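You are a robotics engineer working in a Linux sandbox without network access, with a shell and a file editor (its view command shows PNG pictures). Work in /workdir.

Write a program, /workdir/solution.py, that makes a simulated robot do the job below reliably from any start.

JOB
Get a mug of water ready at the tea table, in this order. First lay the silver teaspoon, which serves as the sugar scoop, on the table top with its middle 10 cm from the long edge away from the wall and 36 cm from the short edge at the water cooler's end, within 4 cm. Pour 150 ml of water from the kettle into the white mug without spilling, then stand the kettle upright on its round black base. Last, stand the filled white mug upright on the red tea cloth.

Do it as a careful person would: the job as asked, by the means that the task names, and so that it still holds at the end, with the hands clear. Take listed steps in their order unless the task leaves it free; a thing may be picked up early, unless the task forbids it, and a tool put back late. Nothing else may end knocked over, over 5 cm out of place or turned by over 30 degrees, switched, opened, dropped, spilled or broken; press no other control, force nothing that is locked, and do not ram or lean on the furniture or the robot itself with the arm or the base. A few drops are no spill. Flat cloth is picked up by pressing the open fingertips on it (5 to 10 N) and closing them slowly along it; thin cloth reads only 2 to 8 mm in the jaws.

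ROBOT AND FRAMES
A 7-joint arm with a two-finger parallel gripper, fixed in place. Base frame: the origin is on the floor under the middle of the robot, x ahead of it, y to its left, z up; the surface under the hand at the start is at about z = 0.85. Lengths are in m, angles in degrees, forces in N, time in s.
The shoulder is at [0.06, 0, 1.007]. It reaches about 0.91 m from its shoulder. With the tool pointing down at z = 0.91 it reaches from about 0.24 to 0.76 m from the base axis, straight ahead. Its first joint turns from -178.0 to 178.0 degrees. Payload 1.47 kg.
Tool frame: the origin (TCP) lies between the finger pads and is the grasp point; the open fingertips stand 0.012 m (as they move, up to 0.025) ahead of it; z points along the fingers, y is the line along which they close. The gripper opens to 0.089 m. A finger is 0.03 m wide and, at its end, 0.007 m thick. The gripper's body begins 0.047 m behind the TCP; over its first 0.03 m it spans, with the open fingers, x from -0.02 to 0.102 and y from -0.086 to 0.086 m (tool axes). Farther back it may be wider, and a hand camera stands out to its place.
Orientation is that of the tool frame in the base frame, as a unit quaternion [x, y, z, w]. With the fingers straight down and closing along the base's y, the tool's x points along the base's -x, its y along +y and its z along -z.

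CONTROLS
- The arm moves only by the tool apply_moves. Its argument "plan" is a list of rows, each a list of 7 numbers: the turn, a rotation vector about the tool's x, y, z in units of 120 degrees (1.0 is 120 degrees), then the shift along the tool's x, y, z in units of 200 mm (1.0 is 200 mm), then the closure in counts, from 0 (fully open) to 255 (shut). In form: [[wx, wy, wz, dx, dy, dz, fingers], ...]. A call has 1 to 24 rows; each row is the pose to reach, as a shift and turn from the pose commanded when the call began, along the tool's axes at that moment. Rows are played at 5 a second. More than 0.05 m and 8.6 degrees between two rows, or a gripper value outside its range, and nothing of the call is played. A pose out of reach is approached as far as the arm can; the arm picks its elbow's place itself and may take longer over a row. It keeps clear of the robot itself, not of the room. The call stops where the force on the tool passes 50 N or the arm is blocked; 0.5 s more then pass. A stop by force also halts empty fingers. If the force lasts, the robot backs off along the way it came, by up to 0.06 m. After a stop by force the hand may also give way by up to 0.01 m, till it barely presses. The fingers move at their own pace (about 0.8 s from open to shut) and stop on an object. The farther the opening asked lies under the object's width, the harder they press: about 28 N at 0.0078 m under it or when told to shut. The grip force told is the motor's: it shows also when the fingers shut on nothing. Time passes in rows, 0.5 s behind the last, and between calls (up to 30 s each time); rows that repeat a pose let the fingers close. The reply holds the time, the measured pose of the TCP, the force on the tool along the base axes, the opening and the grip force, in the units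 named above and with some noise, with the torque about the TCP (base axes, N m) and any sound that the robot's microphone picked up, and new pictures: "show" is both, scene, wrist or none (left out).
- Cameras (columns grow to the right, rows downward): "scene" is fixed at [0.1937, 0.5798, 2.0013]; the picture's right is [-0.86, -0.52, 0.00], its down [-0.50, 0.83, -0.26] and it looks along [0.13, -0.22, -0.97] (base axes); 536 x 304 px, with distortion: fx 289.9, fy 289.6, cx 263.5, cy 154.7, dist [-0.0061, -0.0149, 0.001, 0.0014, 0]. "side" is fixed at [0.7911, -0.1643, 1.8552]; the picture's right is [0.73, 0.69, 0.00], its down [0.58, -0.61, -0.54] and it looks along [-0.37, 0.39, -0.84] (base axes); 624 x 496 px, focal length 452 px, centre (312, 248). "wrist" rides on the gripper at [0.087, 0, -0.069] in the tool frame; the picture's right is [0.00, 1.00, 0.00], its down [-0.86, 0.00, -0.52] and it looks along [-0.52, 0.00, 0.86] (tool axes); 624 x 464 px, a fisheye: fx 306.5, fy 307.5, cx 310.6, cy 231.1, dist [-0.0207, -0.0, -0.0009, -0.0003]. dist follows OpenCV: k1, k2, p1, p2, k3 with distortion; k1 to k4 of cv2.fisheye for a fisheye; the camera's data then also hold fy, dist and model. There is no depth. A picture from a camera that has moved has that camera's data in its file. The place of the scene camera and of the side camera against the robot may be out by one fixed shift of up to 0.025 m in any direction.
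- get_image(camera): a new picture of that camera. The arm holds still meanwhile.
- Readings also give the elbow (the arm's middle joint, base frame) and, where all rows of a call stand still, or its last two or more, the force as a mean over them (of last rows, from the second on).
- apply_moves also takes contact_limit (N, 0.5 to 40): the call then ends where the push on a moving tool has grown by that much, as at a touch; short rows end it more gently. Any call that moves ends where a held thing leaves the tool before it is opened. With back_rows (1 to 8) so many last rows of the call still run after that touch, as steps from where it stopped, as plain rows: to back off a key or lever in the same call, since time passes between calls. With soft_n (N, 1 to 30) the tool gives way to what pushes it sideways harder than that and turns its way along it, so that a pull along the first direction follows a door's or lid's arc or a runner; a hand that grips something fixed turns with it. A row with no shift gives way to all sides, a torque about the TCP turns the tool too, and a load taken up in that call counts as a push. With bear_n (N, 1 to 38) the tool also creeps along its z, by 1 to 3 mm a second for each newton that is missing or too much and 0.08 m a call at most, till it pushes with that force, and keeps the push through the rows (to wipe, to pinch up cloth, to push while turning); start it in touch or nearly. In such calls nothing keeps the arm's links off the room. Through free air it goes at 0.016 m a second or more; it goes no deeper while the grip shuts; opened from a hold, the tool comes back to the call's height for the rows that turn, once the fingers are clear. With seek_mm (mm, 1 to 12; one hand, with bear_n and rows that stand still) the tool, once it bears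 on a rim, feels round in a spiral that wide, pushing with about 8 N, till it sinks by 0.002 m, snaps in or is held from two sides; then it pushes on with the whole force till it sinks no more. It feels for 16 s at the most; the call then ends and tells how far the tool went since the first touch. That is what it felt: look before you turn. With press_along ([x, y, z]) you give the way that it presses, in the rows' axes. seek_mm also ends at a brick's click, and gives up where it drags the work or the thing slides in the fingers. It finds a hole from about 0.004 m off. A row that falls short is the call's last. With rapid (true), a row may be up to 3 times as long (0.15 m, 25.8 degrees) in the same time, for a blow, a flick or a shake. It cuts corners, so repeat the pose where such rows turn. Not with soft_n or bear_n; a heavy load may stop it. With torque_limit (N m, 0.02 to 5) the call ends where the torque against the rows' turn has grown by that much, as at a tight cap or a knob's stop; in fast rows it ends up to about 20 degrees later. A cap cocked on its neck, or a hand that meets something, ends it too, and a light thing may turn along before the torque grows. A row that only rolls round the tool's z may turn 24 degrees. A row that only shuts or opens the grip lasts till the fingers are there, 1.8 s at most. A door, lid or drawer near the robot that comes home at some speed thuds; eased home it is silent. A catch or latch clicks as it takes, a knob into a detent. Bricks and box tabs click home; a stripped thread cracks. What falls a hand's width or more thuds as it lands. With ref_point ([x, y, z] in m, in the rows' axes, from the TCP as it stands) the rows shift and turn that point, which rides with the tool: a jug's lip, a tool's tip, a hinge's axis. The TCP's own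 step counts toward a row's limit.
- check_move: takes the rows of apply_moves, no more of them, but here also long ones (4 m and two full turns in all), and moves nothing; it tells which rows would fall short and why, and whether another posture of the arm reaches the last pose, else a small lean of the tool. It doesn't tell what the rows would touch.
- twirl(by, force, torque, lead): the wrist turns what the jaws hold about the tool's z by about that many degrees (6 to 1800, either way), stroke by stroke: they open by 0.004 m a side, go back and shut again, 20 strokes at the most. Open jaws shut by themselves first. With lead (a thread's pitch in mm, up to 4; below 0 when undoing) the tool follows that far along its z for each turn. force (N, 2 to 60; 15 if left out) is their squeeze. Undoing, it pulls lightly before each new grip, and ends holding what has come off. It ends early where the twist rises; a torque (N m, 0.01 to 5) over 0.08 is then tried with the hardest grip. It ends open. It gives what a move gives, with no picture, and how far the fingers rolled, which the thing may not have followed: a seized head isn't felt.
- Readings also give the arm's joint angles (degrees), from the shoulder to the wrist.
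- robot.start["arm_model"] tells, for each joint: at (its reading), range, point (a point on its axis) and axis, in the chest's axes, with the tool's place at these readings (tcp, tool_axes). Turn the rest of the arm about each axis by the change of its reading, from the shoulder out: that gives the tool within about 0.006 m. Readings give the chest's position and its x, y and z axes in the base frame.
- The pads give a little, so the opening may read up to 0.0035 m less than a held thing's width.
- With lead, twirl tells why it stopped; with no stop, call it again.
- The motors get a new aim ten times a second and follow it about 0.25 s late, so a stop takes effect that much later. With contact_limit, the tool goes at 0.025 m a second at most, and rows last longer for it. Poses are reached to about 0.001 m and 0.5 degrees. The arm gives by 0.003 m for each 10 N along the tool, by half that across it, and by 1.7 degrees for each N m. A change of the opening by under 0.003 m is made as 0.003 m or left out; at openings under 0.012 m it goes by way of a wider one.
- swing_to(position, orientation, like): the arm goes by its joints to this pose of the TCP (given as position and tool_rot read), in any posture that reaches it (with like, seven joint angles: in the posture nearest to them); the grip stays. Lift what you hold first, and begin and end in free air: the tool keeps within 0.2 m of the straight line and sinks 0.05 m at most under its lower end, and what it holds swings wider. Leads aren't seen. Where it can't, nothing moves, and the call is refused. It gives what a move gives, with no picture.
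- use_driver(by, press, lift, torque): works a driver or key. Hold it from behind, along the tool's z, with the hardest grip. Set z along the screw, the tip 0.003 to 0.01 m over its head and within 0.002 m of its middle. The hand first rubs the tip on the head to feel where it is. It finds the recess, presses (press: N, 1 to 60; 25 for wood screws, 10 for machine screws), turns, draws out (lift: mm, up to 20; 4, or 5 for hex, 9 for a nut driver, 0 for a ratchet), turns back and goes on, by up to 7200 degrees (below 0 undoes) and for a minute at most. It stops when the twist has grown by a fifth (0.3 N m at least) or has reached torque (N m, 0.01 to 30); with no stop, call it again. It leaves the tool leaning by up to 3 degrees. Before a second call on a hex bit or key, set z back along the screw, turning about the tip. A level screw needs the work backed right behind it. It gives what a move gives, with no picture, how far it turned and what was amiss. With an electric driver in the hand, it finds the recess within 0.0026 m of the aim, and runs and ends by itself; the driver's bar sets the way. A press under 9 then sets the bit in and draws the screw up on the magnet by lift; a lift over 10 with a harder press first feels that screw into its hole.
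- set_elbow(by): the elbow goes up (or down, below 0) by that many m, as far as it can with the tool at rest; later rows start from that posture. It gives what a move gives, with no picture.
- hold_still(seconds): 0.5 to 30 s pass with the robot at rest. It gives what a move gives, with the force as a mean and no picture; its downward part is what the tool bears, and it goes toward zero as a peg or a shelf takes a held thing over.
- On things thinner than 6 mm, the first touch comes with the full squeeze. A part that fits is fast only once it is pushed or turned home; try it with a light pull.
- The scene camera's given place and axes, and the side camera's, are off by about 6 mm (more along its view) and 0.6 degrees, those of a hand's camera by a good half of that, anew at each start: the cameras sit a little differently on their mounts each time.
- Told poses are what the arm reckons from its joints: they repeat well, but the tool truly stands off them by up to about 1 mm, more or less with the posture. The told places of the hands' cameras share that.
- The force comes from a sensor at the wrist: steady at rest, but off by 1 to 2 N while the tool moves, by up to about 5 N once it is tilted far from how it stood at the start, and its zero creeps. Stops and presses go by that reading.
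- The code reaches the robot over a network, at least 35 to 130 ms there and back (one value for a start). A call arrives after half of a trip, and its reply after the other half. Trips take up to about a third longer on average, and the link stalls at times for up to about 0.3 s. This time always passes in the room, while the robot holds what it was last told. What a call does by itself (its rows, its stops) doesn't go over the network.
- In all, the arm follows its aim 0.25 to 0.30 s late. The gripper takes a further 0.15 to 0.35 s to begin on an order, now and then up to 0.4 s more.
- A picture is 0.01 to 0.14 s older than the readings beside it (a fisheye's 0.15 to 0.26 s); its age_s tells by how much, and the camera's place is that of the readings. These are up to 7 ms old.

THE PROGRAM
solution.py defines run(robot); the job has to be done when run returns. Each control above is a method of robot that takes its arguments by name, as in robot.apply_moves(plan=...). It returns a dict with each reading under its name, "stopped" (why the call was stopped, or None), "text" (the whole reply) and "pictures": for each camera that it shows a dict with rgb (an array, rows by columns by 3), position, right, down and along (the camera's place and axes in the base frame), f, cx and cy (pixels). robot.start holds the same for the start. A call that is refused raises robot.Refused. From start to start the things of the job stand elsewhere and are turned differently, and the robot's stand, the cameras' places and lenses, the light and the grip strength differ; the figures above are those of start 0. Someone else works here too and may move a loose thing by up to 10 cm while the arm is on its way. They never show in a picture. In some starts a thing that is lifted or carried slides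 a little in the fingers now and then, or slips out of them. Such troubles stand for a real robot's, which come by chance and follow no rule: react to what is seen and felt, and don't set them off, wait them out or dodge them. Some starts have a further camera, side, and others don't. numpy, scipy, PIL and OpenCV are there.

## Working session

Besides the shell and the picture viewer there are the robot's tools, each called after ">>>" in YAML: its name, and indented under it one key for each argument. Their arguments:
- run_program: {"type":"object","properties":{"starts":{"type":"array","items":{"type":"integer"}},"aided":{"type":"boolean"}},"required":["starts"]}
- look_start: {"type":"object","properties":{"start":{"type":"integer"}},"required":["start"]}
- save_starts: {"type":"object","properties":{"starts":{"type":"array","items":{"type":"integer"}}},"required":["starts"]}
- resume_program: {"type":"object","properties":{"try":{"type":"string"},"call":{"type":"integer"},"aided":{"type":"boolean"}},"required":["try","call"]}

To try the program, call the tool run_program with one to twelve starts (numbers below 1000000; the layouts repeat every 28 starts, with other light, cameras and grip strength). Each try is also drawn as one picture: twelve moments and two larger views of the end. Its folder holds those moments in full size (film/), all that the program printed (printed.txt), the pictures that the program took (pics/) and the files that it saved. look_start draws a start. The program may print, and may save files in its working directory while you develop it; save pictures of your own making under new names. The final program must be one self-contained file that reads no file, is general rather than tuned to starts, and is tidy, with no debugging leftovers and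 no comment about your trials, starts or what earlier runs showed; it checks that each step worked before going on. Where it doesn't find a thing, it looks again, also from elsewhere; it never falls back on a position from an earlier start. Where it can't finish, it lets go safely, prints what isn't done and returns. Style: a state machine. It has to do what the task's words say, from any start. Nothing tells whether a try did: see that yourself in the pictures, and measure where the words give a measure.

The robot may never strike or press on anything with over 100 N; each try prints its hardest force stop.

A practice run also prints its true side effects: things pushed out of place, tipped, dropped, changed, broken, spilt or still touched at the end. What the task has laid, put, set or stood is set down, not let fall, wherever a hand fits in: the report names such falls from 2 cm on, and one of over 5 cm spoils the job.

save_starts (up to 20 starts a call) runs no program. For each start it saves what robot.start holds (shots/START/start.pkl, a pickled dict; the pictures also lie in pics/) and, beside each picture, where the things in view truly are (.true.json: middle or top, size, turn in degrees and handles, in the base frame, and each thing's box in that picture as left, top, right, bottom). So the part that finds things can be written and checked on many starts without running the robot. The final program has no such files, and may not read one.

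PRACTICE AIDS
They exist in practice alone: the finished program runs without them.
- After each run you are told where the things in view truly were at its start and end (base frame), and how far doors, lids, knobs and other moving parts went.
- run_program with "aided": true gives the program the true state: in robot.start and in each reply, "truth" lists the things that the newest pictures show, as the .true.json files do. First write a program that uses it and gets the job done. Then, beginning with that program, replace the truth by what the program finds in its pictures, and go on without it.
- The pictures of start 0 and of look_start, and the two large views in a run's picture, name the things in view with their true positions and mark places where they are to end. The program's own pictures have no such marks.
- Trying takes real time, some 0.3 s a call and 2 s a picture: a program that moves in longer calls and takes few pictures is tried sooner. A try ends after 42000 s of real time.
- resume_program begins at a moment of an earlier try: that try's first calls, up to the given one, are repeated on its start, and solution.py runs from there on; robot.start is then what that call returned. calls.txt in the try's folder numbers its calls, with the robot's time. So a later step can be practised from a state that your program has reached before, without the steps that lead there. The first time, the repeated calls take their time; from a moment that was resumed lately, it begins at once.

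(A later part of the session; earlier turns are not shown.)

>>> run_program:
  starts: [167,140,141,142,147,149,152,153,155,156,158,166]

```text
start 167: the program ran to its end; ended at 230 s after 106 calls; force stops 0; side effects: none; picture: runs/022_start167/film.png
truly, at the start (base frame, m): teaspoon middle [0.418, 0.282, 0.951], turned -135.0 degrees; tea table top top [0.463, 0.393, 0.85], turned -45.0 degrees; kettle middle [0.377, 0.554, 0.948], turned -135.0 degrees; mug middle [0.405, 0.27, 0.897], turned -135.0 degrees; kettle base middle [0.224, 0.695, 0.861], turned -45.0 degrees; tea cloth middle [0.611, 0.113, 0.851], its own corners [[0.467, 0.124, 0.851], [0.621, -0.028, 0.851], [0.749, 0.099, 0.851], [0.595, 0.251, 0.851]], 100% lying open
truly, at the end (base frame, m): teaspoon middle [0.304, 0.376, 0.857], turned -136.0 degrees; tea table top top [0.463, 0.393, 0.85], turned -45.0 degrees; kettle middle [0.211, 0.671, 0.964], turned -120.0 degrees; mug middle [0.602, 0.102, 0.898], turned -135.0 degrees; kettle base middle [0.224, 0.695, 0.861], turned -45.0 degrees; tea cloth middle [0.611, 0.113, 0.851], its own corners [[0.467, 0.124, 0.851], [0.621, -0.028, 0.851], [0.749, 0.099, 0.851], [0.595, 0.251, 0.851]], 100% lying open; kettle lid middle [0.225, 0.695, 1.065], turned to -0.0 degrees (shut 0.0, open 82.0)
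truly, parts that move: kettle lid turns from 0 (shut) to 82 (open) degrees: -0 at the start, -0 to -0 on the way, -0 at the end; kettle switch turns from 0 (shut) to 14 (open) degrees: -0 at the start, -0 to -0 on the way, 0 at the end
Done, with about 156 ml of water in the mug.

start 140: the program ran to its end; ended at 215 s after 101 calls; force stops 0; side effects: none; picture: runs/022_start140/film.png
truly, at the start (base frame, m): teaspoon middle [0.461, 0.24, 0.951], turned -135.0 degrees; tea table top top [0.499, 0.357, 0.85], turned -45.0 degrees; kettle middle [0.42, 0.512, 0.948], turned -135.0 degrees; mug middle [0.448, 0.227, 0.897], turned -135.0 degrees; kettle base middle [0.284, 0.694, 0.861], turned -130.0 degrees; tea cloth middle [0.646, 0.078, 0.851], its own corners [[0.502, 0.089, 0.851], [0.656, -0.063, 0.851], [0.784, 0.064, 0.851], [0.63, 0.216, 0.851]], 100% lying open
truly, at the end (base frame, m): teaspoon middle [0.34, 0.34, 0.857], turned -135.0 degrees; tea table top top [0.499, 0.357, 0.85], turned -45.0 degrees; kettle middle [0.276, 0.667, 0.964], turned -107.0 degrees; mug middle [0.639, 0.068, 0.898], turned -135.0 degrees; kettle base middle [0.284, 0.694, 0.861], turned -130.0 degrees; tea cloth middle [0.646, 0.078, 0.851], its own corners [[0.502, 0.089, 0.851], [0.656, -0.063, 0.851], [0.784, 0.064, 0.851], [0.63, 0.216, 0.851]], 100% lying open; kettle lid middle [0.285, 0.694, 1.065], turned to -0.0 degrees (shut 0.0, open 82.0)
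truly, parts that move: kettle lid turns from 0 (shut) to 82 (open) degrees: -0 at the start, -0 to -0 on the way, -0 at the end; kettle switch turns from 0 (shut) to 14 (open) degrees: -0 at the start, -0 to -0 on the way, 0 at the end; water cooler cold paddle turns from 0 (shut) to 22 (open) degrees: -0 at the start, -0 to -0 on the way, -0 at the end
Done, with about 149 ml of water in the mug.

start 141: the program ran to its end; ended at 230 s after 105 calls; force stops 0; side effects: none; picture: runs/022_start141/film.png
truly, at the start (base frame, m): teaspoon middle [0.562, 0.193, 0.951], turned -135.0 degrees; tea table top top [0.534, 0.322, 0.85], turned -45.0 degrees; kettle middle [0.521, 0.464, 0.948], turned -135.0 degrees; mug middle [0.549, 0.18, 0.897], turned -135.0 degrees; kettle base middle [0.29, 0.594, 0.861], turned -61.0 degrees; tea cloth middle [0.682, 0.042, 0.851], its own corners [[0.537, 0.054, 0.851], [0.692, -0.098, 0.851], [0.82, 0.028, 0.851], [0.665, 0.181, 0.851]], 100% lying open
truly, at the end (base frame, m): teaspoon middle [0.374, 0.306, 0.857], turned -165.0 degrees; tea table top top [0.534, 0.322, 0.85], turned -45.0 degrees; kettle middle [0.279, 0.565, 0.964], turned -106.0 degrees; mug middle [0.673, 0.031, 0.898], turned -135.0 degrees; kettle base middle [0.29, 0.594, 0.861], turned -61.0 degrees; tea cloth middle [0.682, 0.042, 0.851], its own corners [[0.537, 0.054, 0.851], [0.692, -0.098, 0.851], [0.82, 0.028, 0.851], [0.665, 0.181, 0.851]], 100% lying open; kettle lid middle [0.287, 0.591, 1.065], turned to -0.0 degrees (shut 0.0, open 82.0); kettle switch middle [0.179, 0.567, 0.888], turned to 0.0 degrees (shut 0.0, open 14.0)
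truly, parts that move: kettle lid turns from 0 (shut) to 82 (open) degrees: -0 at the start, -0 to -0 on the way, -0 at the end; kettle switch turns from 0 (shut) to 14 (open) degrees: -0 at the start, -0 to -0 on the way, 0 at the end
Done, with about 143 ml of water in the mug.

start 142: the program ran to its end; ended at 237 s after 112 calls; force stops 0; side effects: none; picture: runs/022_start142/film.png
truly, at the start (base frame, m): teaspoon middle [0.434, 0.135, 0.951], turned -135.0 degrees; tea table top top [0.463, 0.322, 0.85], turned -45.0 degrees; kettle middle [0.393, 0.407, 0.948], turned -135.0 degrees; mug middle [0.421, 0.122, 0.897], turned -135.0 degrees; kettle base middle [0.116, 0.481, 0.861], turned -157.0 degrees; tea cloth middle [0.611, 0.042, 0.851], its own corners [[0.467, 0.054, 0.851], [0.621, -0.098, 0.851], [0.749, 0.028, 0.851], [0.595, 0.181, 0.851]], 100% lying open
truly, at the end (base frame, m): teaspoon middle [0.294, 0.3, 0.857], turned 179.0 degrees; tea table top top [0.463, 0.322, 0.85], turned -45.0 degrees; kettle middle [0.112, 0.452, 0.964], turned -105.0 degrees; mug middle [0.604, 0.03, 0.898], turned -135.0 degrees; kettle base middle [0.116, 0.481, 0.861], turned -157.0 degrees; tea cloth middle [0.611, 0.042, 0.851], its own corners [[0.467, 0.054, 0.851], [0.621, -0.098, 0.851], [0.749, 0.028, 0.851], [0.595, 0.181, 0.851]], 100% lying open; kettle lid middle [0.12, 0.479, 1.065], turned to -0.0 degrees (shut 0.0, open 82.0); kettle switch middle [0.013, 0.454, 0.888], turned to 0.0 degrees (shut 0.0, open 14.0)
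truly, parts that move: kettle lid turns from 0 (shut) to 82 (open) degrees: -0 at the start, -0 to -0 on the way, -0 at the end; kettle switch turns from 0 (shut) to 14 (open) degrees: -0 at the start, -0 to -0 on the way, 0 at the end
Done, with about 159 ml of water in the mug.

start 147: the program ran to its end; ended at 238 s after 113 calls; force stops 0; side effects: none; picture: runs/022_start147/film.png
truly, at the start (base frame, m): teaspoon middle [0.538, 0.234, 0.951], turned -135.0 degrees; tea table top top [0.569, 0.357, 0.85], turned -45.0 degrees; kettle middle [0.497, 0.505, 0.948], turned -135.0 degrees; mug middle [0.525, 0.221, 0.897], turned -135.0 degrees; kettle base middle [0.344, 0.646, 0.861], turned -45.0 degrees; tea cloth middle [0.717, 0.078, 0.851], its own corners [[0.573, 0.089, 0.851], [0.727, -0.063, 0.851], [0.855, 0.064, 0.851], [0.701, 0.216, 0.851]], 100% lying open; kettle lid middle [0.518, 0.524, 1.049], turned to -0.0 degrees (shut 0.0, open 82.0)
truly, at the end (base frame, m): teaspoon middle [0.406, 0.339, 0.857], turned -150.0 degrees; tea table top top [0.569, 0.357, 0.85], turned -45.0 degrees; kettle middle [0.324, 0.628, 0.964], turned -136.0 degrees; mug middle [0.707, 0.069, 0.898], turned -135.0 degrees; kettle base middle [0.344, 0.646, 0.861], turned -45.0 degrees; tea cloth middle [0.717, 0.078, 0.851], its own corners [[0.573, 0.089, 0.851], [0.727, -0.063, 0.851], [0.855, 0.064, 0.851], [0.701, 0.216, 0.851]], 100% lying open; kettle lid middle [0.344, 0.647, 1.065], turned to -0.0 degrees (shut 0.0, open 82.0)
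truly, parts that move: kettle lid turns from 0 (shut) to 82 (open) degrees: -0 at the start, -0 to -0 on the way, -0 at the end; kettle switch turns from 0 (shut) to 14 (open) degrees: -0 at the start, -0 to -0 on the way, 0 at the end; water cooler cold paddle turns from 0 (shut) to 22 (open) degrees: -0 at the start, -0 to -0 on the way, -0 at the end
Done, with about 162 ml of water in the mug.

start 149: the program ran to its end; ended at 246 s after 107 calls; force stops 0; side effects: none; picture: runs/022_start149/film.png
truly, at the start (base frame, m): teaspoon middle [0.471, 0.172, 0.951], turned -135.0 degrees; tea table top top [0.499, 0.357, 0.85], turned -45.0 degrees; kettle middle [0.43, 0.444, 0.948], turned -135.0 degrees; mug middle [0.458, 0.159, 0.897], turned -135.0 degrees; kettle base middle [0.191, 0.567, 0.861], turned -153.0 degrees; tea cloth middle [0.646, 0.078, 0.851], its own corners [[0.502, 0.089, 0.851], [0.656, -0.063, 0.851], [0.784, 0.064, 0.851], [0.63, 0.216, 0.851]], 100% lying open
truly, at the end (base frame, m): teaspoon middle [0.329, 0.334, 0.857], turned 179.0 degrees; tea table top top [0.499, 0.357, 0.85], turned -45.0 degrees; kettle middle [0.171, 0.549, 0.964], turned -137.0 degrees; mug middle [0.639, 0.066, 0.898], turned -135.0 degrees; kettle base middle [0.191, 0.567, 0.861], turned -154.0 degrees; tea cloth middle [0.646, 0.078, 0.851], its own corners [[0.502, 0.089, 0.851], [0.656, -0.063, 0.851], [0.784, 0.064, 0.851], [0.63, 0.216, 0.851]], 100% lying open; kettle lid middle [0.192, 0.568, 1.065], turned to -0.0 degrees (shut 0.0, open 82.0)
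truly, parts that move: kettle lid turns from 0 (shut) to 82 (open) degrees: -0 at the start, -0 to -0 on the way, -0 at the end; kettle switch turns from 0 (shut) to 14 (open) degrees: -0 at the start, -0 to -0 on the way, 0 at the end; water cooler cold paddle turns from 0 (shut) to 22 (open) degrees: -0 at the start, -0 to -0 on the way, -0 at the end
Done, with about 140 ml of water in the mug.

start 152: the program ran to its end; ended at 236 s after 104 calls; force stops 0; side effects: none; picture: runs/022_start152/film.png
truly, at the start (base frame, m): teaspoon middle [0.474, 0.226, 0.951], turned -135.0 degrees; tea table top top [0.498, 0.357, 0.85], turned -45.0 degrees; kettle middle [0.434, 0.498, 0.948], turned -135.0 degrees; mug middle [0.461, 0.214, 0.897], turned -135.0 degrees; kettle base middle [0.353, 0.719, 0.861], turned -143.0 degrees; tea cloth middle [0.646, 0.078, 0.851], its own corners [[0.502, 0.089, 0.851], [0.656, -0.063, 0.851], [0.784, 0.064, 0.851], [0.63, 0.216, 0.851]], 100% lying open
truly, at the end (base frame, m): teaspoon middle [0.338, 0.34, 0.857], turned -149.0 degrees; tea table top top [0.498, 0.357, 0.85], turned -45.0 degrees; kettle middle [0.327, 0.721, 0.964], turned -177.0 degrees; mug middle [0.638, 0.068, 0.898], turned -135.0 degrees; kettle base middle [0.354, 0.72, 0.861], turned -144.0 degrees; tea cloth middle [0.646, 0.078, 0.851], its own corners [[0.502, 0.089, 0.851], [0.656, -0.063, 0.851], [0.784, 0.064, 0.851], [0.63, 0.216, 0.851]], 100% lying open; kettle lid middle [0.355, 0.721, 1.065], turned to -0.0 degrees (shut 0.0, open 82.0)
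truly, parts that move: kettle lid turns from 0 (shut) to 82 (open) degrees: -0 at the start, -0 to -0 on the way, -0 at the end; kettle switch turns from 0 (shut) to 14 (open) degrees: -0 at the start, -0 to -0 on the way, 0 at the end
Done, with about 147 ml of water in the mug.

start 153: the program ran to its end; ended at 433 s after 201 calls; force stops 0; side effects: none; picture: runs/022_start153/film.png
truly, at the start (base frame, m): teaspoon middle [0.429, 0.201, 0.951], turned -135.0 degrees; tea table top top [0.463, 0.322, 0.85], turned -45.0 degrees; kettle middle [0.403, 0.518, 0.948], turned 45.0 degrees; mug middle [0.416, 0.188, 0.897], turned -135.0 degrees; kettle base middle [0.254, 0.652, 0.861], turned 34.0 degrees; tea cloth middle [0.611, 0.042, 0.851], its own corners [[0.467, 0.054, 0.851], [0.621, -0.098, 0.851], [0.749, 0.028, 0.851], [0.595, 0.181, 0.851]], 100% lying open
truly, at the end (base frame, m): teaspoon middle [0.303, 0.304, 0.857], turned -135.0 degrees; tea table top top [0.463, 0.322, 0.85], turned -45.0 degrees; kettle middle [0.285, 0.648, 0.964], turned -10.0 degrees; mug middle [0.603, 0.032, 0.898], turned -135.0 degrees; kettle base middle [0.254, 0.652, 0.861], turned 34.0 degrees; tea cloth middle [0.611, 0.042, 0.851], its own corners [[0.467, 0.054, 0.851], [0.621, -0.098, 0.851], [0.749, 0.028, 0.851], [0.595, 0.181, 0.851]], 100% lying open; kettle lid middle [0.257, 0.654, 1.065], turned to -0.0 degrees (shut 0.0, open 82.0); kettle switch middle [0.291, 0.549, 0.888], turned to 0.0 degrees (shut 0.0, open 14.0)
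truly, parts that move: kettle lid turns from 0 (shut) to 82 (open) degrees: -0 at the start, -0 to -0 on the way, -0 at the end; kettle switch turns from 0 (shut) to 14 (open) degrees: -0 at the start, -0 to -0 on the way, 0 at the end
POUR: there is no room to pour
Done, with about 148 ml of water in the mug.

start 155: the program ran to its end; ended at 511 s after 236 calls; force stops 0; side effects: none; picture: runs/022_start155/film.png
truly, at the start (base frame, m): teaspoon middle [0.41, 0.291, 0.951], turned -135.0 degrees; tea table top top [0.463, 0.393, 0.85], turned -45.0 degrees; kettle middle [0.302, 0.504, 0.948], turned 41.0 degrees; mug middle [0.397, 0.278, 0.897], turned -135.0 degrees; kettle base middle [0.137, 0.614, 0.861], turned -42.0 degrees; tea cloth middle [0.611, 0.113, 0.851], its own corners [[0.467, 0.124, 0.851], [0.621, -0.028, 0.851], [0.749, 0.099, 0.851], [0.595, 0.251, 0.851]], 100% lying open; kettle lid middle [0.28, 0.486, 1.049], turned to -0.0 degrees (shut 0.0, open 82.0)
truly, at the end (base frame, m): teaspoon middle [0.304, 0.367, 0.857], turned -134.0 degrees; tea table top top [0.463, 0.393, 0.85], turned -45.0 degrees; kettle middle [0.165, 0.619, 0.964], turned 11.0 degrees; mug middle [0.602, 0.104, 0.898], turned -135.0 degrees; kettle base middle [0.137, 0.614, 0.861], turned -42.0 degrees; tea cloth middle [0.611, 0.113, 0.851], its own corners [[0.467, 0.124, 0.851], [0.621, -0.028, 0.851], [0.749, 0.099, 0.851], [0.595, 0.251, 0.851]], 100% lying open; kettle lid middle [0.138, 0.615, 1.065], turned to -0.0 degrees (shut 0.0, open 82.0); kettle switch middle [0.207, 0.529, 0.888], turned to 0.0 degrees (shut 0.0, open 14.0)
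truly, parts that move: kettle lid turns from 0 (shut) to 82 (open) degrees: -0 at the start, -0 to -0 on the way, -0 at the end; kettle switch turns from 0 (shut) to 14 (open) degrees: -0 at the start, -0 to -0 on the way, 0 at the end
MAKE_ROOM: a move was cut short (the tool is off its way)
POUR: there is no room to pour
POUR: there is no room to pour
Done, with about 149 ml of water in the mug.

start 156: the program ran to its end; ended at 270 s after 124 calls; force stops 0; side effects: none; picture: runs/022_start156/film.png
truly, at the start (base frame, m): teaspoon middle [0.531, 0.241, 0.951], turned -135.0 degrees; tea table top top [0.569, 0.357, 0.85], turned -45.0 degrees; kettle middle [0.421, 0.676, 0.948], turned -42.0 degrees; mug middle [0.518, 0.228, 0.897], turned -135.0 degrees; kettle base middle [0.252, 0.558, 0.861], turned 123.0 degrees; tea cloth middle [0.717, 0.078, 0.851], its own corners [[0.573, 0.089, 0.851], [0.727, -0.063, 0.851], [0.855, 0.064, 0.851], [0.701, 0.216, 0.851]], 100% lying open
truly, at the end (base frame, m): teaspoon middle [0.408, 0.339, 0.857], turned -135.0 degrees; tea table top top [0.569, 0.357, 0.85], turned -45.0 degrees; kettle middle [0.28, 0.545, 0.964], turned -21.0 degrees; mug middle [0.707, 0.067, 0.898], turned -135.0 degrees; kettle base middle [0.252, 0.558, 0.861], turned 123.0 degrees; tea cloth middle [0.717, 0.078, 0.851], its own corners [[0.573, 0.089, 0.851], [0.727, -0.063, 0.851], [0.855, 0.064, 0.851], [0.701, 0.216, 0.851]], 100% lying open; kettle lid middle [0.254, 0.555, 1.065], turned to -0.0 degrees (shut 0.0, open 82.0); kettle switch middle [0.268, 0.446, 0.888], turned to 0.0 degrees (shut 0.0, open 14.0)
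truly, parts that move: kettle lid turns from 0 (shut) to 82 (open) degrees: -0 at the start, -0 to -0 on the way, -0 at the end; kettle switch turns from 0 (shut) to 14 (open) degrees: -0 at the start, -0 to -0 on the way, 0 at the end
TAKE_KETTLE: the kettle is not where it was
Done, with about 139 ml of water in the mug.

start 158: the program ran to its end; ended at 230 s after 107 calls; force stops 0; side effects: none; picture: runs/022_start158/film.png
truly, at the start (base frame, m): teaspoon middle [0.435, 0.137, 0.951], turned -135.0 degrees; tea table top top [0.463, 0.322, 0.85], turned -45.0 degrees; kettle middle [0.394, 0.408, 0.948], turned -135.0 degrees; mug middle [0.422, 0.124, 0.897], turned -135.0 degrees; kettle base middle [0.156, 0.559, 0.861], turned -55.0 degrees; tea cloth middle [0.611, 0.042, 0.851], its own corners [[0.467, 0.054, 0.851], [0.621, -0.098, 0.851], [0.749, 0.028, 0.851], [0.595, 0.181, 0.851]], 100% lying open; kettle lid middle [0.414, 0.428, 1.049], turned to -0.0 degrees (shut 0.0, open 82.0)
truly, at the end (base frame, m): teaspoon middle [0.293, 0.298, 0.857], turned 177.0 degrees; tea table top top [0.463, 0.322, 0.85], turned -45.0 degrees; kettle middle [0.151, 0.534, 0.964], turned -104.0 degrees; mug middle [0.601, 0.031, 0.898], turned -136.0 degrees; kettle base middle [0.156, 0.559, 0.861], turned -55.0 degrees; tea cloth middle [0.611, 0.042, 0.851], its own corners [[0.467, 0.054, 0.851], [0.621, -0.098, 0.851], [0.749, 0.028, 0.851], [0.595, 0.181, 0.851]], 100% lying open; kettle lid middle [0.158, 0.561, 1.065], turned to -0.0 degrees (shut 0.0, open 82.0); kettle switch middle [0.051, 0.534, 0.888], turned to 0.0 degrees (shut 0.0, open 14.0)
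truly, parts that move: kettle lid turns from 0 (shut) to 82 (open) degrees: -0 at the start, -0 to -0 on the way, -0 at the end; kettle switch turns from 0 (shut) to 14 (open) degrees: -0 at the start, -0 to -0 on the way, 0 at the end
Done, with about 136 ml of water in the mug.

start 166: the program ran to its end; ended at 380 s after 161 calls; force stops 0; side effects: none; picture: runs/022_start166/film.png
truly, at the start (base frame, m): teaspoon middle [0.413, 0.288, 0.951], turned -135.0 degrees; tea table top top [0.463, 0.393, 0.85], turned -45.0 degrees; kettle middle [0.29, 0.448, 0.948], turned -54.0 degrees; mug middle [0.4, 0.275, 0.897], turned -135.0 degrees; kettle base middle [0.218, 0.701, 0.861], turned -45.0 degrees; tea cloth middle [0.611, 0.113, 0.851], its own corners [[0.467, 0.124, 0.851], [0.621, -0.028, 0.851], [0.749, 0.099, 0.851], [0.595, 0.251, 0.851]], 100% lying open; kettle lid middle [0.274, 0.471, 1.049], turned to -0.0 degrees (shut 0.0, open 82.0); kettle switch middle [0.226, 0.372, 0.872], turned to -0.0 degrees (shut 0.0, open 14.0)
truly, at the end (base frame, m): teaspoon middle [0.303, 0.375, 0.857], turned -150.0 degrees; tea table top top [0.463, 0.393, 0.85], turned -45.0 degrees; kettle middle [0.219, 0.673, 0.964], turned -91.0 degrees; mug middle [0.601, 0.104, 0.898], turned -135.0 degrees; kettle base middle [0.218, 0.701, 0.861], turned -45.0 degrees; tea cloth middle [0.611, 0.113, 0.851], its own corners [[0.467, 0.124, 0.851], [0.621, -0.028, 0.851], [0.749, 0.099, 0.851], [0.595, 0.251, 0.851]], 100% lying open; kettle lid middle [0.22, 0.701, 1.065], turned to -0.0 degrees (shut 0.0, open 82.0); kettle switch middle [0.122, 0.651, 0.888], turned to 0.0 degrees (shut 0.0, open 14.0)
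truly, parts that move: kettle lid turns from 0 (shut) to 82 (open) degrees: -0 at the start, -0 to -0 on the way, -0 at the end; kettle switch turns from 0 (shut) to 14 (open) degrees: -0 at the start, -0 to -0 on the way, 0 at the end
Done, with about 139 ml of water in the mug.
```

```bash
cd /workdir; ls runs | tail -30; ls data | tail -30; ls runs/022_start155; cmp solution.py data/solution_021.py && echo same; df -h /workdir | tail -1; cat dev/o24.py; cat dev/fr.py
```

```text
019_start128
019_start130
019_start132
019_start133
019_start136
019_start138
020_start143
020_start144
020_start145
020_start146
020_start148
020_start150
020_start151
020_start154
020_start157
020_start159
020_start163
020_start165
022_start140
022_start141
022_start142
022_start147
022_start149
022_start152
022_start153
022_start155
022_start156
022_start158
022_start166
022_start167
018_start93
018_start96
018_start97
018_start99
019_start114
019_start119
019_start121
019_start124
019_start125
019_start127
019_start128
019_start130
019_start132
019_start133
019_start136
019_start138
020_start143
020_start144
020_start145
020_start146
020_start148
020_start150
020_start151
020_start154
020_start157
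020_start159
020_start163
020_start165
solution_020.py
solution_021.py
calls.txt
film
film.png
pics
printed.txt
solution.py
same
/dev/vda        252G  4.4G   77G   6% /
from fr import *
ims=[]
for d in sys.argv[1:]:
    R=FReplay('/workdir/data/'+d); w=World(); eyes=Eyes(R,None,w); G=R.surveys(); V=R.views(eyes,G[0]); eyes.find_mount(V); eyes.find_table(V)
    R.scene=[e for e in R.P if e['cam']=='scene'][2]; eyes.find_things(V); out=[]
    for e in R.P:
        if e['cam']=='wrist' and e['n']>50 and e['tool'].R[2,2]<-.99 and abs(e['tool'].p[2]-(TABLE_Z+MUG_H-.022+.1))<.004:
            R.e=e; w.mug=Pose(e['tool'].at_height(TABLE_Z).p); ok=eyes.look_closely('mug'); ml=eyes.water_in_mug(); out.append('%d:%.0f%s'%(e['n'],ml,'' if ok else '?'))
            v=eyes.look(); c=v.project(w.mug@[0,0,.07]).astype(int); lev=MUG_FLOOR+ml*1e-6/np.pi/MUG_BORE_R**2
            im=draw(v,[(w.mug@ring(MUG_BORE_R,lev,16),(255,0,255))],2,.6); im=im[c[1]*2-170:c[1]*2+130,c[0]*2-160:c[0]*2+160].copy(); cv2.putText(im,'%s %.0f'%(d[-3:],ml),(5,20),0,.7,(255,255,0),2); ims.append(im)
    print(d,out,flush=True)
tile(ims,5)
"""Replay of a run of the final build, from its pics folder alone."""
from vs import *
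import vs
_d,_=load(163); _p=_d['pictures']['wrist']; TOOL_CAM=pose_in(_d).inverse()@View(_p).pose
def fpics(d):
    out=[]; calls=[l.split() for l in open(d+'/calls.txt')]; ns=[int(c[0]) for c in calls if c[3]=='get_image']
    for f in sorted(glob.glob(d+'/pics/*.png')):
        k=int(os.path.basename(f)[:3]); cam=f.split('_')[-1][:-4]; j=json.load(open(f[:-4]+'.json')); j={a:(np.array(b) if isinstance(b,list) else b) for a,b in j.items()}
        e=dict(cam=cam,file=f,pic=j,k=k,n=0 if k==0 else ns.pop(0))
        if cam=='wrist':
            u,_,v=np.linalg.svd(np.column_stack([j[a] for a in('right','down','along')])); t=Pose(j['position'],u@v)@TOOL_CAM.inverse()
            e['last']=dict(position=t.p,tool_rot=Rotation.from_matrix(t.R).as_quat(),opening=0.0888); e['tool']=t
        out.append(e)
    return out
class FReplay(Replay):
    def __init__(s,d):
        s.P=fpics(d); s.N={e['n']:e for e in s.P if e['n']}; e=[e for e in s.P if e['cam']=='wrist'][0]; s.e=e; s.robot=s
        s.start=dict(e['last'],pictures={'wrist':pic(e)}); s.scene=[e for e in s.P if e['cam']=='scene'][1]
    def surveys(s):
        G=[];g=[];last=-9
        for e in s.P:
            if e['cam']=='wrist' and e['n'] and e['tool'].p[2]>1.17 and e['tool'].R[2,2]<-.3:
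                if len(g)==3 or (g and e['n']-last>5): G.append(g); g=[]
                g.append(e); last=e['n']
        return G+[g]
def mstr(m): return 'p %s r %s'%(np.round(m.p*1000,1),np.round(turn_of(m.R)/DEG,2))
```

```bash
cd /workdir; cp -r runs/022_* data/; cd dev; export OMP_NUM_THREADS=1 OPENBLAS_NUM_THREADS=1; python3 o24.py $(cd ../data; ls -d 022_*); cat > /tmp/meas.py <<'E'
import numpy as np
D={167:([.463,.393],[.304,.376],[.602,.102],[.611,.113],[.225,.695],[.224,.695]),
140:([.499,.357],[.34,.34],[.639,.068],[.646,.078],[.285,.694],[.284,.694]),
141:([.534,.322],[.374,.306],[.673,.031],[.682,.042],[.287,.591],[.29,.594]),
142:([.463,.322],[.294,.3],[.604,.03],[.611,.042],[.12,.479],[.116,.481]),
147:([.569,.357],[.406,.339],[.707,.069],[.717,.078],[.344,.647],[.344,.646]),
149:([.499,.357],[.329,.334],[.639,.066],[.646,.078],[.192,.568],[.191,.567]),
152:([.498,.357],[.338,.34],[.638,.068],[.646,.078],[.355,.721],[.354,.72]),
153:([.463,.322],[.303,.304],[.603,.032],[.611,.042],[.257,.654],[.254,.652]),
155:([.463,.393],[.304,.367],[.602,.104],[.611,.113],[.138,.615],[.137,.614]),
156:([.569,.357],[.408,.339],[.707,.067],[.717,.078],[.254,.555],[.252,.558]),
158:([.463,.322],[.293,.298],[.601,.031],[.611,.042],[.158,.561],[.156,.559]),
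166:([.463,.393],[.303,.375],[.601,.104],[.611,.113],[.22,.701],[.218,.701])}
c=np.sqrt(.5); R=np.array([[c,c],[-c,c]])
for k,(t,s,m,cl,l,b) in D.items():
    g=np.array(t)+R@[-.1,-.125]; n=lambda a,b:1000*np.linalg.norm(np.subtract(a,b))
    print(k,'spoon %.0f mm  mug-cloth %.0f  lid-base %.0f'%(n(s,g),n(m,cl),n(l,b)))
E
python3 /tmp/meas.py
```

```text
022_start140 ['85:150', '86:150']
022_start141 ['89:144', '90:145']
022_start142 ['96:161', '97:160']
022_start147 ['96:161', '97:163']
022_start149 ['91:137', '92:138']
022_start152 ['88:143', '89:146']
022_start153 ['167:148', '168:148', '185:148', '186:148']
022_start155 ['218:146', '219:146']
022_start156 ['108:140', '109:140']
022_start158 ['91:137', '92:137']
022_start166 ['145:137', '146:137']
022_start167 ['90:154', '91:155']
167 spoon 1 mm  mug-cloth 14  lid-base 1
140 spoon 1 mm  mug-cloth 12  lid-base 1
141 spoon 2 mm  mug-cloth 14  lid-base 4
142 spoon 11 mm  mug-cloth 14  lid-base 4
147 spoon 4 mm  mug-cloth 13  lid-base 1
149 spoon 12 mm  mug-cloth 14  lid-base 1
152 spoon 1 mm  mug-cloth 13  lid-base 1
153 spoon 1 mm  mug-cloth 13  lid-base 4
155 spoon 8 mm  mug-cloth 13  lid-base 1
156 spoon 2 mm  mug-cloth 15  lid-base 4
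158 spoon 13 mm  mug-cloth 15  lid-base 3
166 spoon 1 mm  mug-cloth 13  lid-base 2
```

View /workdir/runs/022_start155/film.png

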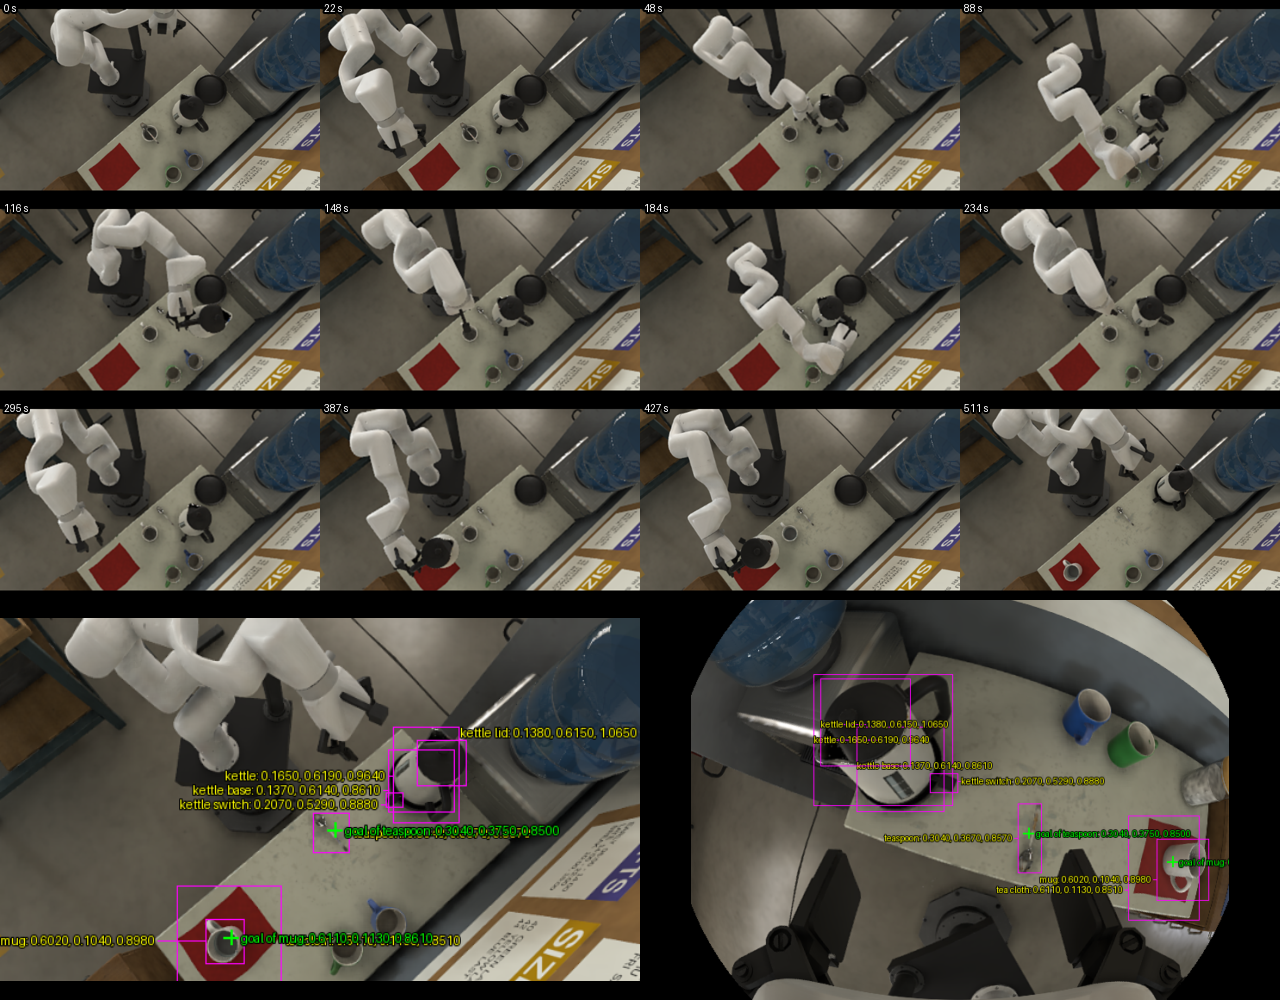

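```bash
cd /workdir/data; head -5 022_start155/calls.txt | cut -c1-220; echo; awk '{print}' 022_start155/calls.txt | cut -c1-150 | sed -n 30,175p
```

```text
1 0.1 s get_image
2 4.0 s apply_moves
3 7.4 s apply_moves
4 7.5 s get_image
5 10.0 s apply_moves

30 79.4 s apply_moves
31 82.8 s swing_to
32 86.9 s apply_moves
33 87.0 s get_image
34 88.3 s apply_moves
35 92.1 s apply_moves
36 92.2 s get_image
37 93.8 s hold_still
38 96.2 s apply_moves
39 98.5 s apply_moves
40 98.5 s get_image
41 100.4 s apply_moves
42 102.4 s hold_still
43 102.5 s get_image
44 108.4 s apply_moves
45 112.8 s apply_moves
46 116.5 s apply_moves
47 118.7 s apply_moves
48 123.6 s apply_moves
49 128.6 s apply_moves
50 132.8 s apply_moves
51 132.8 s get_image
52 135.4 s apply_moves
53 137.7 s apply_moves
54 140.7 s apply_moves
55 142.5 s apply_moves
56 145.8 s apply_moves
57 148.5 s swing_to
58 151.6 s apply_moves
59 154.0 s apply_moves
60 154.0 s get_image
61 156.6 s apply_moves
62 156.7 s get_image
63 159.2 s apply_moves
64 159.2 s get_image
65 165.6 s apply_moves
66 167.2 s apply_moves
67 170.1 s swing_to
68 174.1 s apply_moves
69 175.0 s set_elbow
70 175.1 s get_image
71 176.4 s apply_moves
72 180.2 s apply_moves
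73 180.3 s get_image
74 181.9 s hold_still
75 184.3 s apply_moves
76 187.6 s apply_moves
77 187.7 s get_image
78 189.5 s apply_moves
79 191.6 s hold_still
80 191.6 s get_image
81 195.6 s apply_moves
82 195.6 s get_image
83 198.1 s apply_moves
84 200.5 s apply_moves
85 202.8 s apply_moves
86 205.4 s apply_moves
87 208.6 s apply_moves
88 210.5 s swing_to
89 212.4 s swing_to
90 215.5 s apply_moves
91 217.9 s apply_moves
92 217.9 s get_image
93 220.4 s apply_moves
94 220.5 s get_image
95 223.0 s apply_moves
96 223.1 s get_image
97 229.7 s apply_moves
98 231.3 s apply_moves
99 234.1 s swing_to
100 238.4 s apply_moves
101 239.3 s set_elbow
102 239.4 s get_image
103 240.5 s apply_moves
104 244.3 s apply_moves
105 244.3 s get_image
106 246.0 s hold_still
107 248.4 s apply_moves
108 251.7 s apply_moves
109 251.7 s get_image
110 253.9 s apply_moves
111 255.9 s hold_still
112 256.0 s get_image
113 260.2 s apply_moves
114 260.2 s get_image
115 262.5 s apply_moves
116 264.9 s apply_moves
117 268.1 s apply_moves
118 269.9 s apply_moves
119 273.5 s apply_moves
120 275.7 s swing_to
121 277.8 s swing_to
122 280.9 s apply_moves
123 283.3 s apply_moves
124 283.4 s get_image
125 286.0 s apply_moves
126 286.1 s get_image
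127 288.6 s apply_moves
128 288.6 s get_image
129 294.9 s apply_moves
130 296.5 s apply_moves
131 299.4 s swing_to
132 303.6 s apply_moves
133 303.6 s get_image
134 305.0 s apply_moves
135 308.8 s apply_moves
136 308.9 s get_image
137 310.5 s hold_still
138 312.9 s apply_moves
139 315.4 s apply_moves
140 315.5 s get_image
141 318.1 s apply_moves
142 320.1 s hold_still
143 320.2 s get_image
144 322.7 s apply_moves
145 322.7 s get_image
146 325.1 s apply_moves
147 327.7 s apply_moves
148 331.3 s apply_moves
149 333.1 s apply_moves
150 337.6 s apply_moves
151 340.1 s apply_moves
152 340.1 s get_image
153 342.7 s apply_moves
154 342.8 s get_image
155 345.3 s apply_moves
156 345.4 s get_image
157 354.5 s apply_moves
158 359.6 s apply_moves
159 359.6 s get_image
160 360.9 s apply_moves
161 364.7 s apply_moves
162 364.8 s get_image
163 366.5 s hold_still
164 368.9 s apply_moves
165 371.5 s apply_moves
166 371.6 s get_image
167 374.2 s apply_moves
168 376.3 s hold_still
169 376.3 s get_image
170 382.3 s apply_moves
171 387.2 s apply_moves
172 387.2 s get_image
173 387.9 s get_image
174 393.0 s apply_moves
175 393.0 s get_image
```

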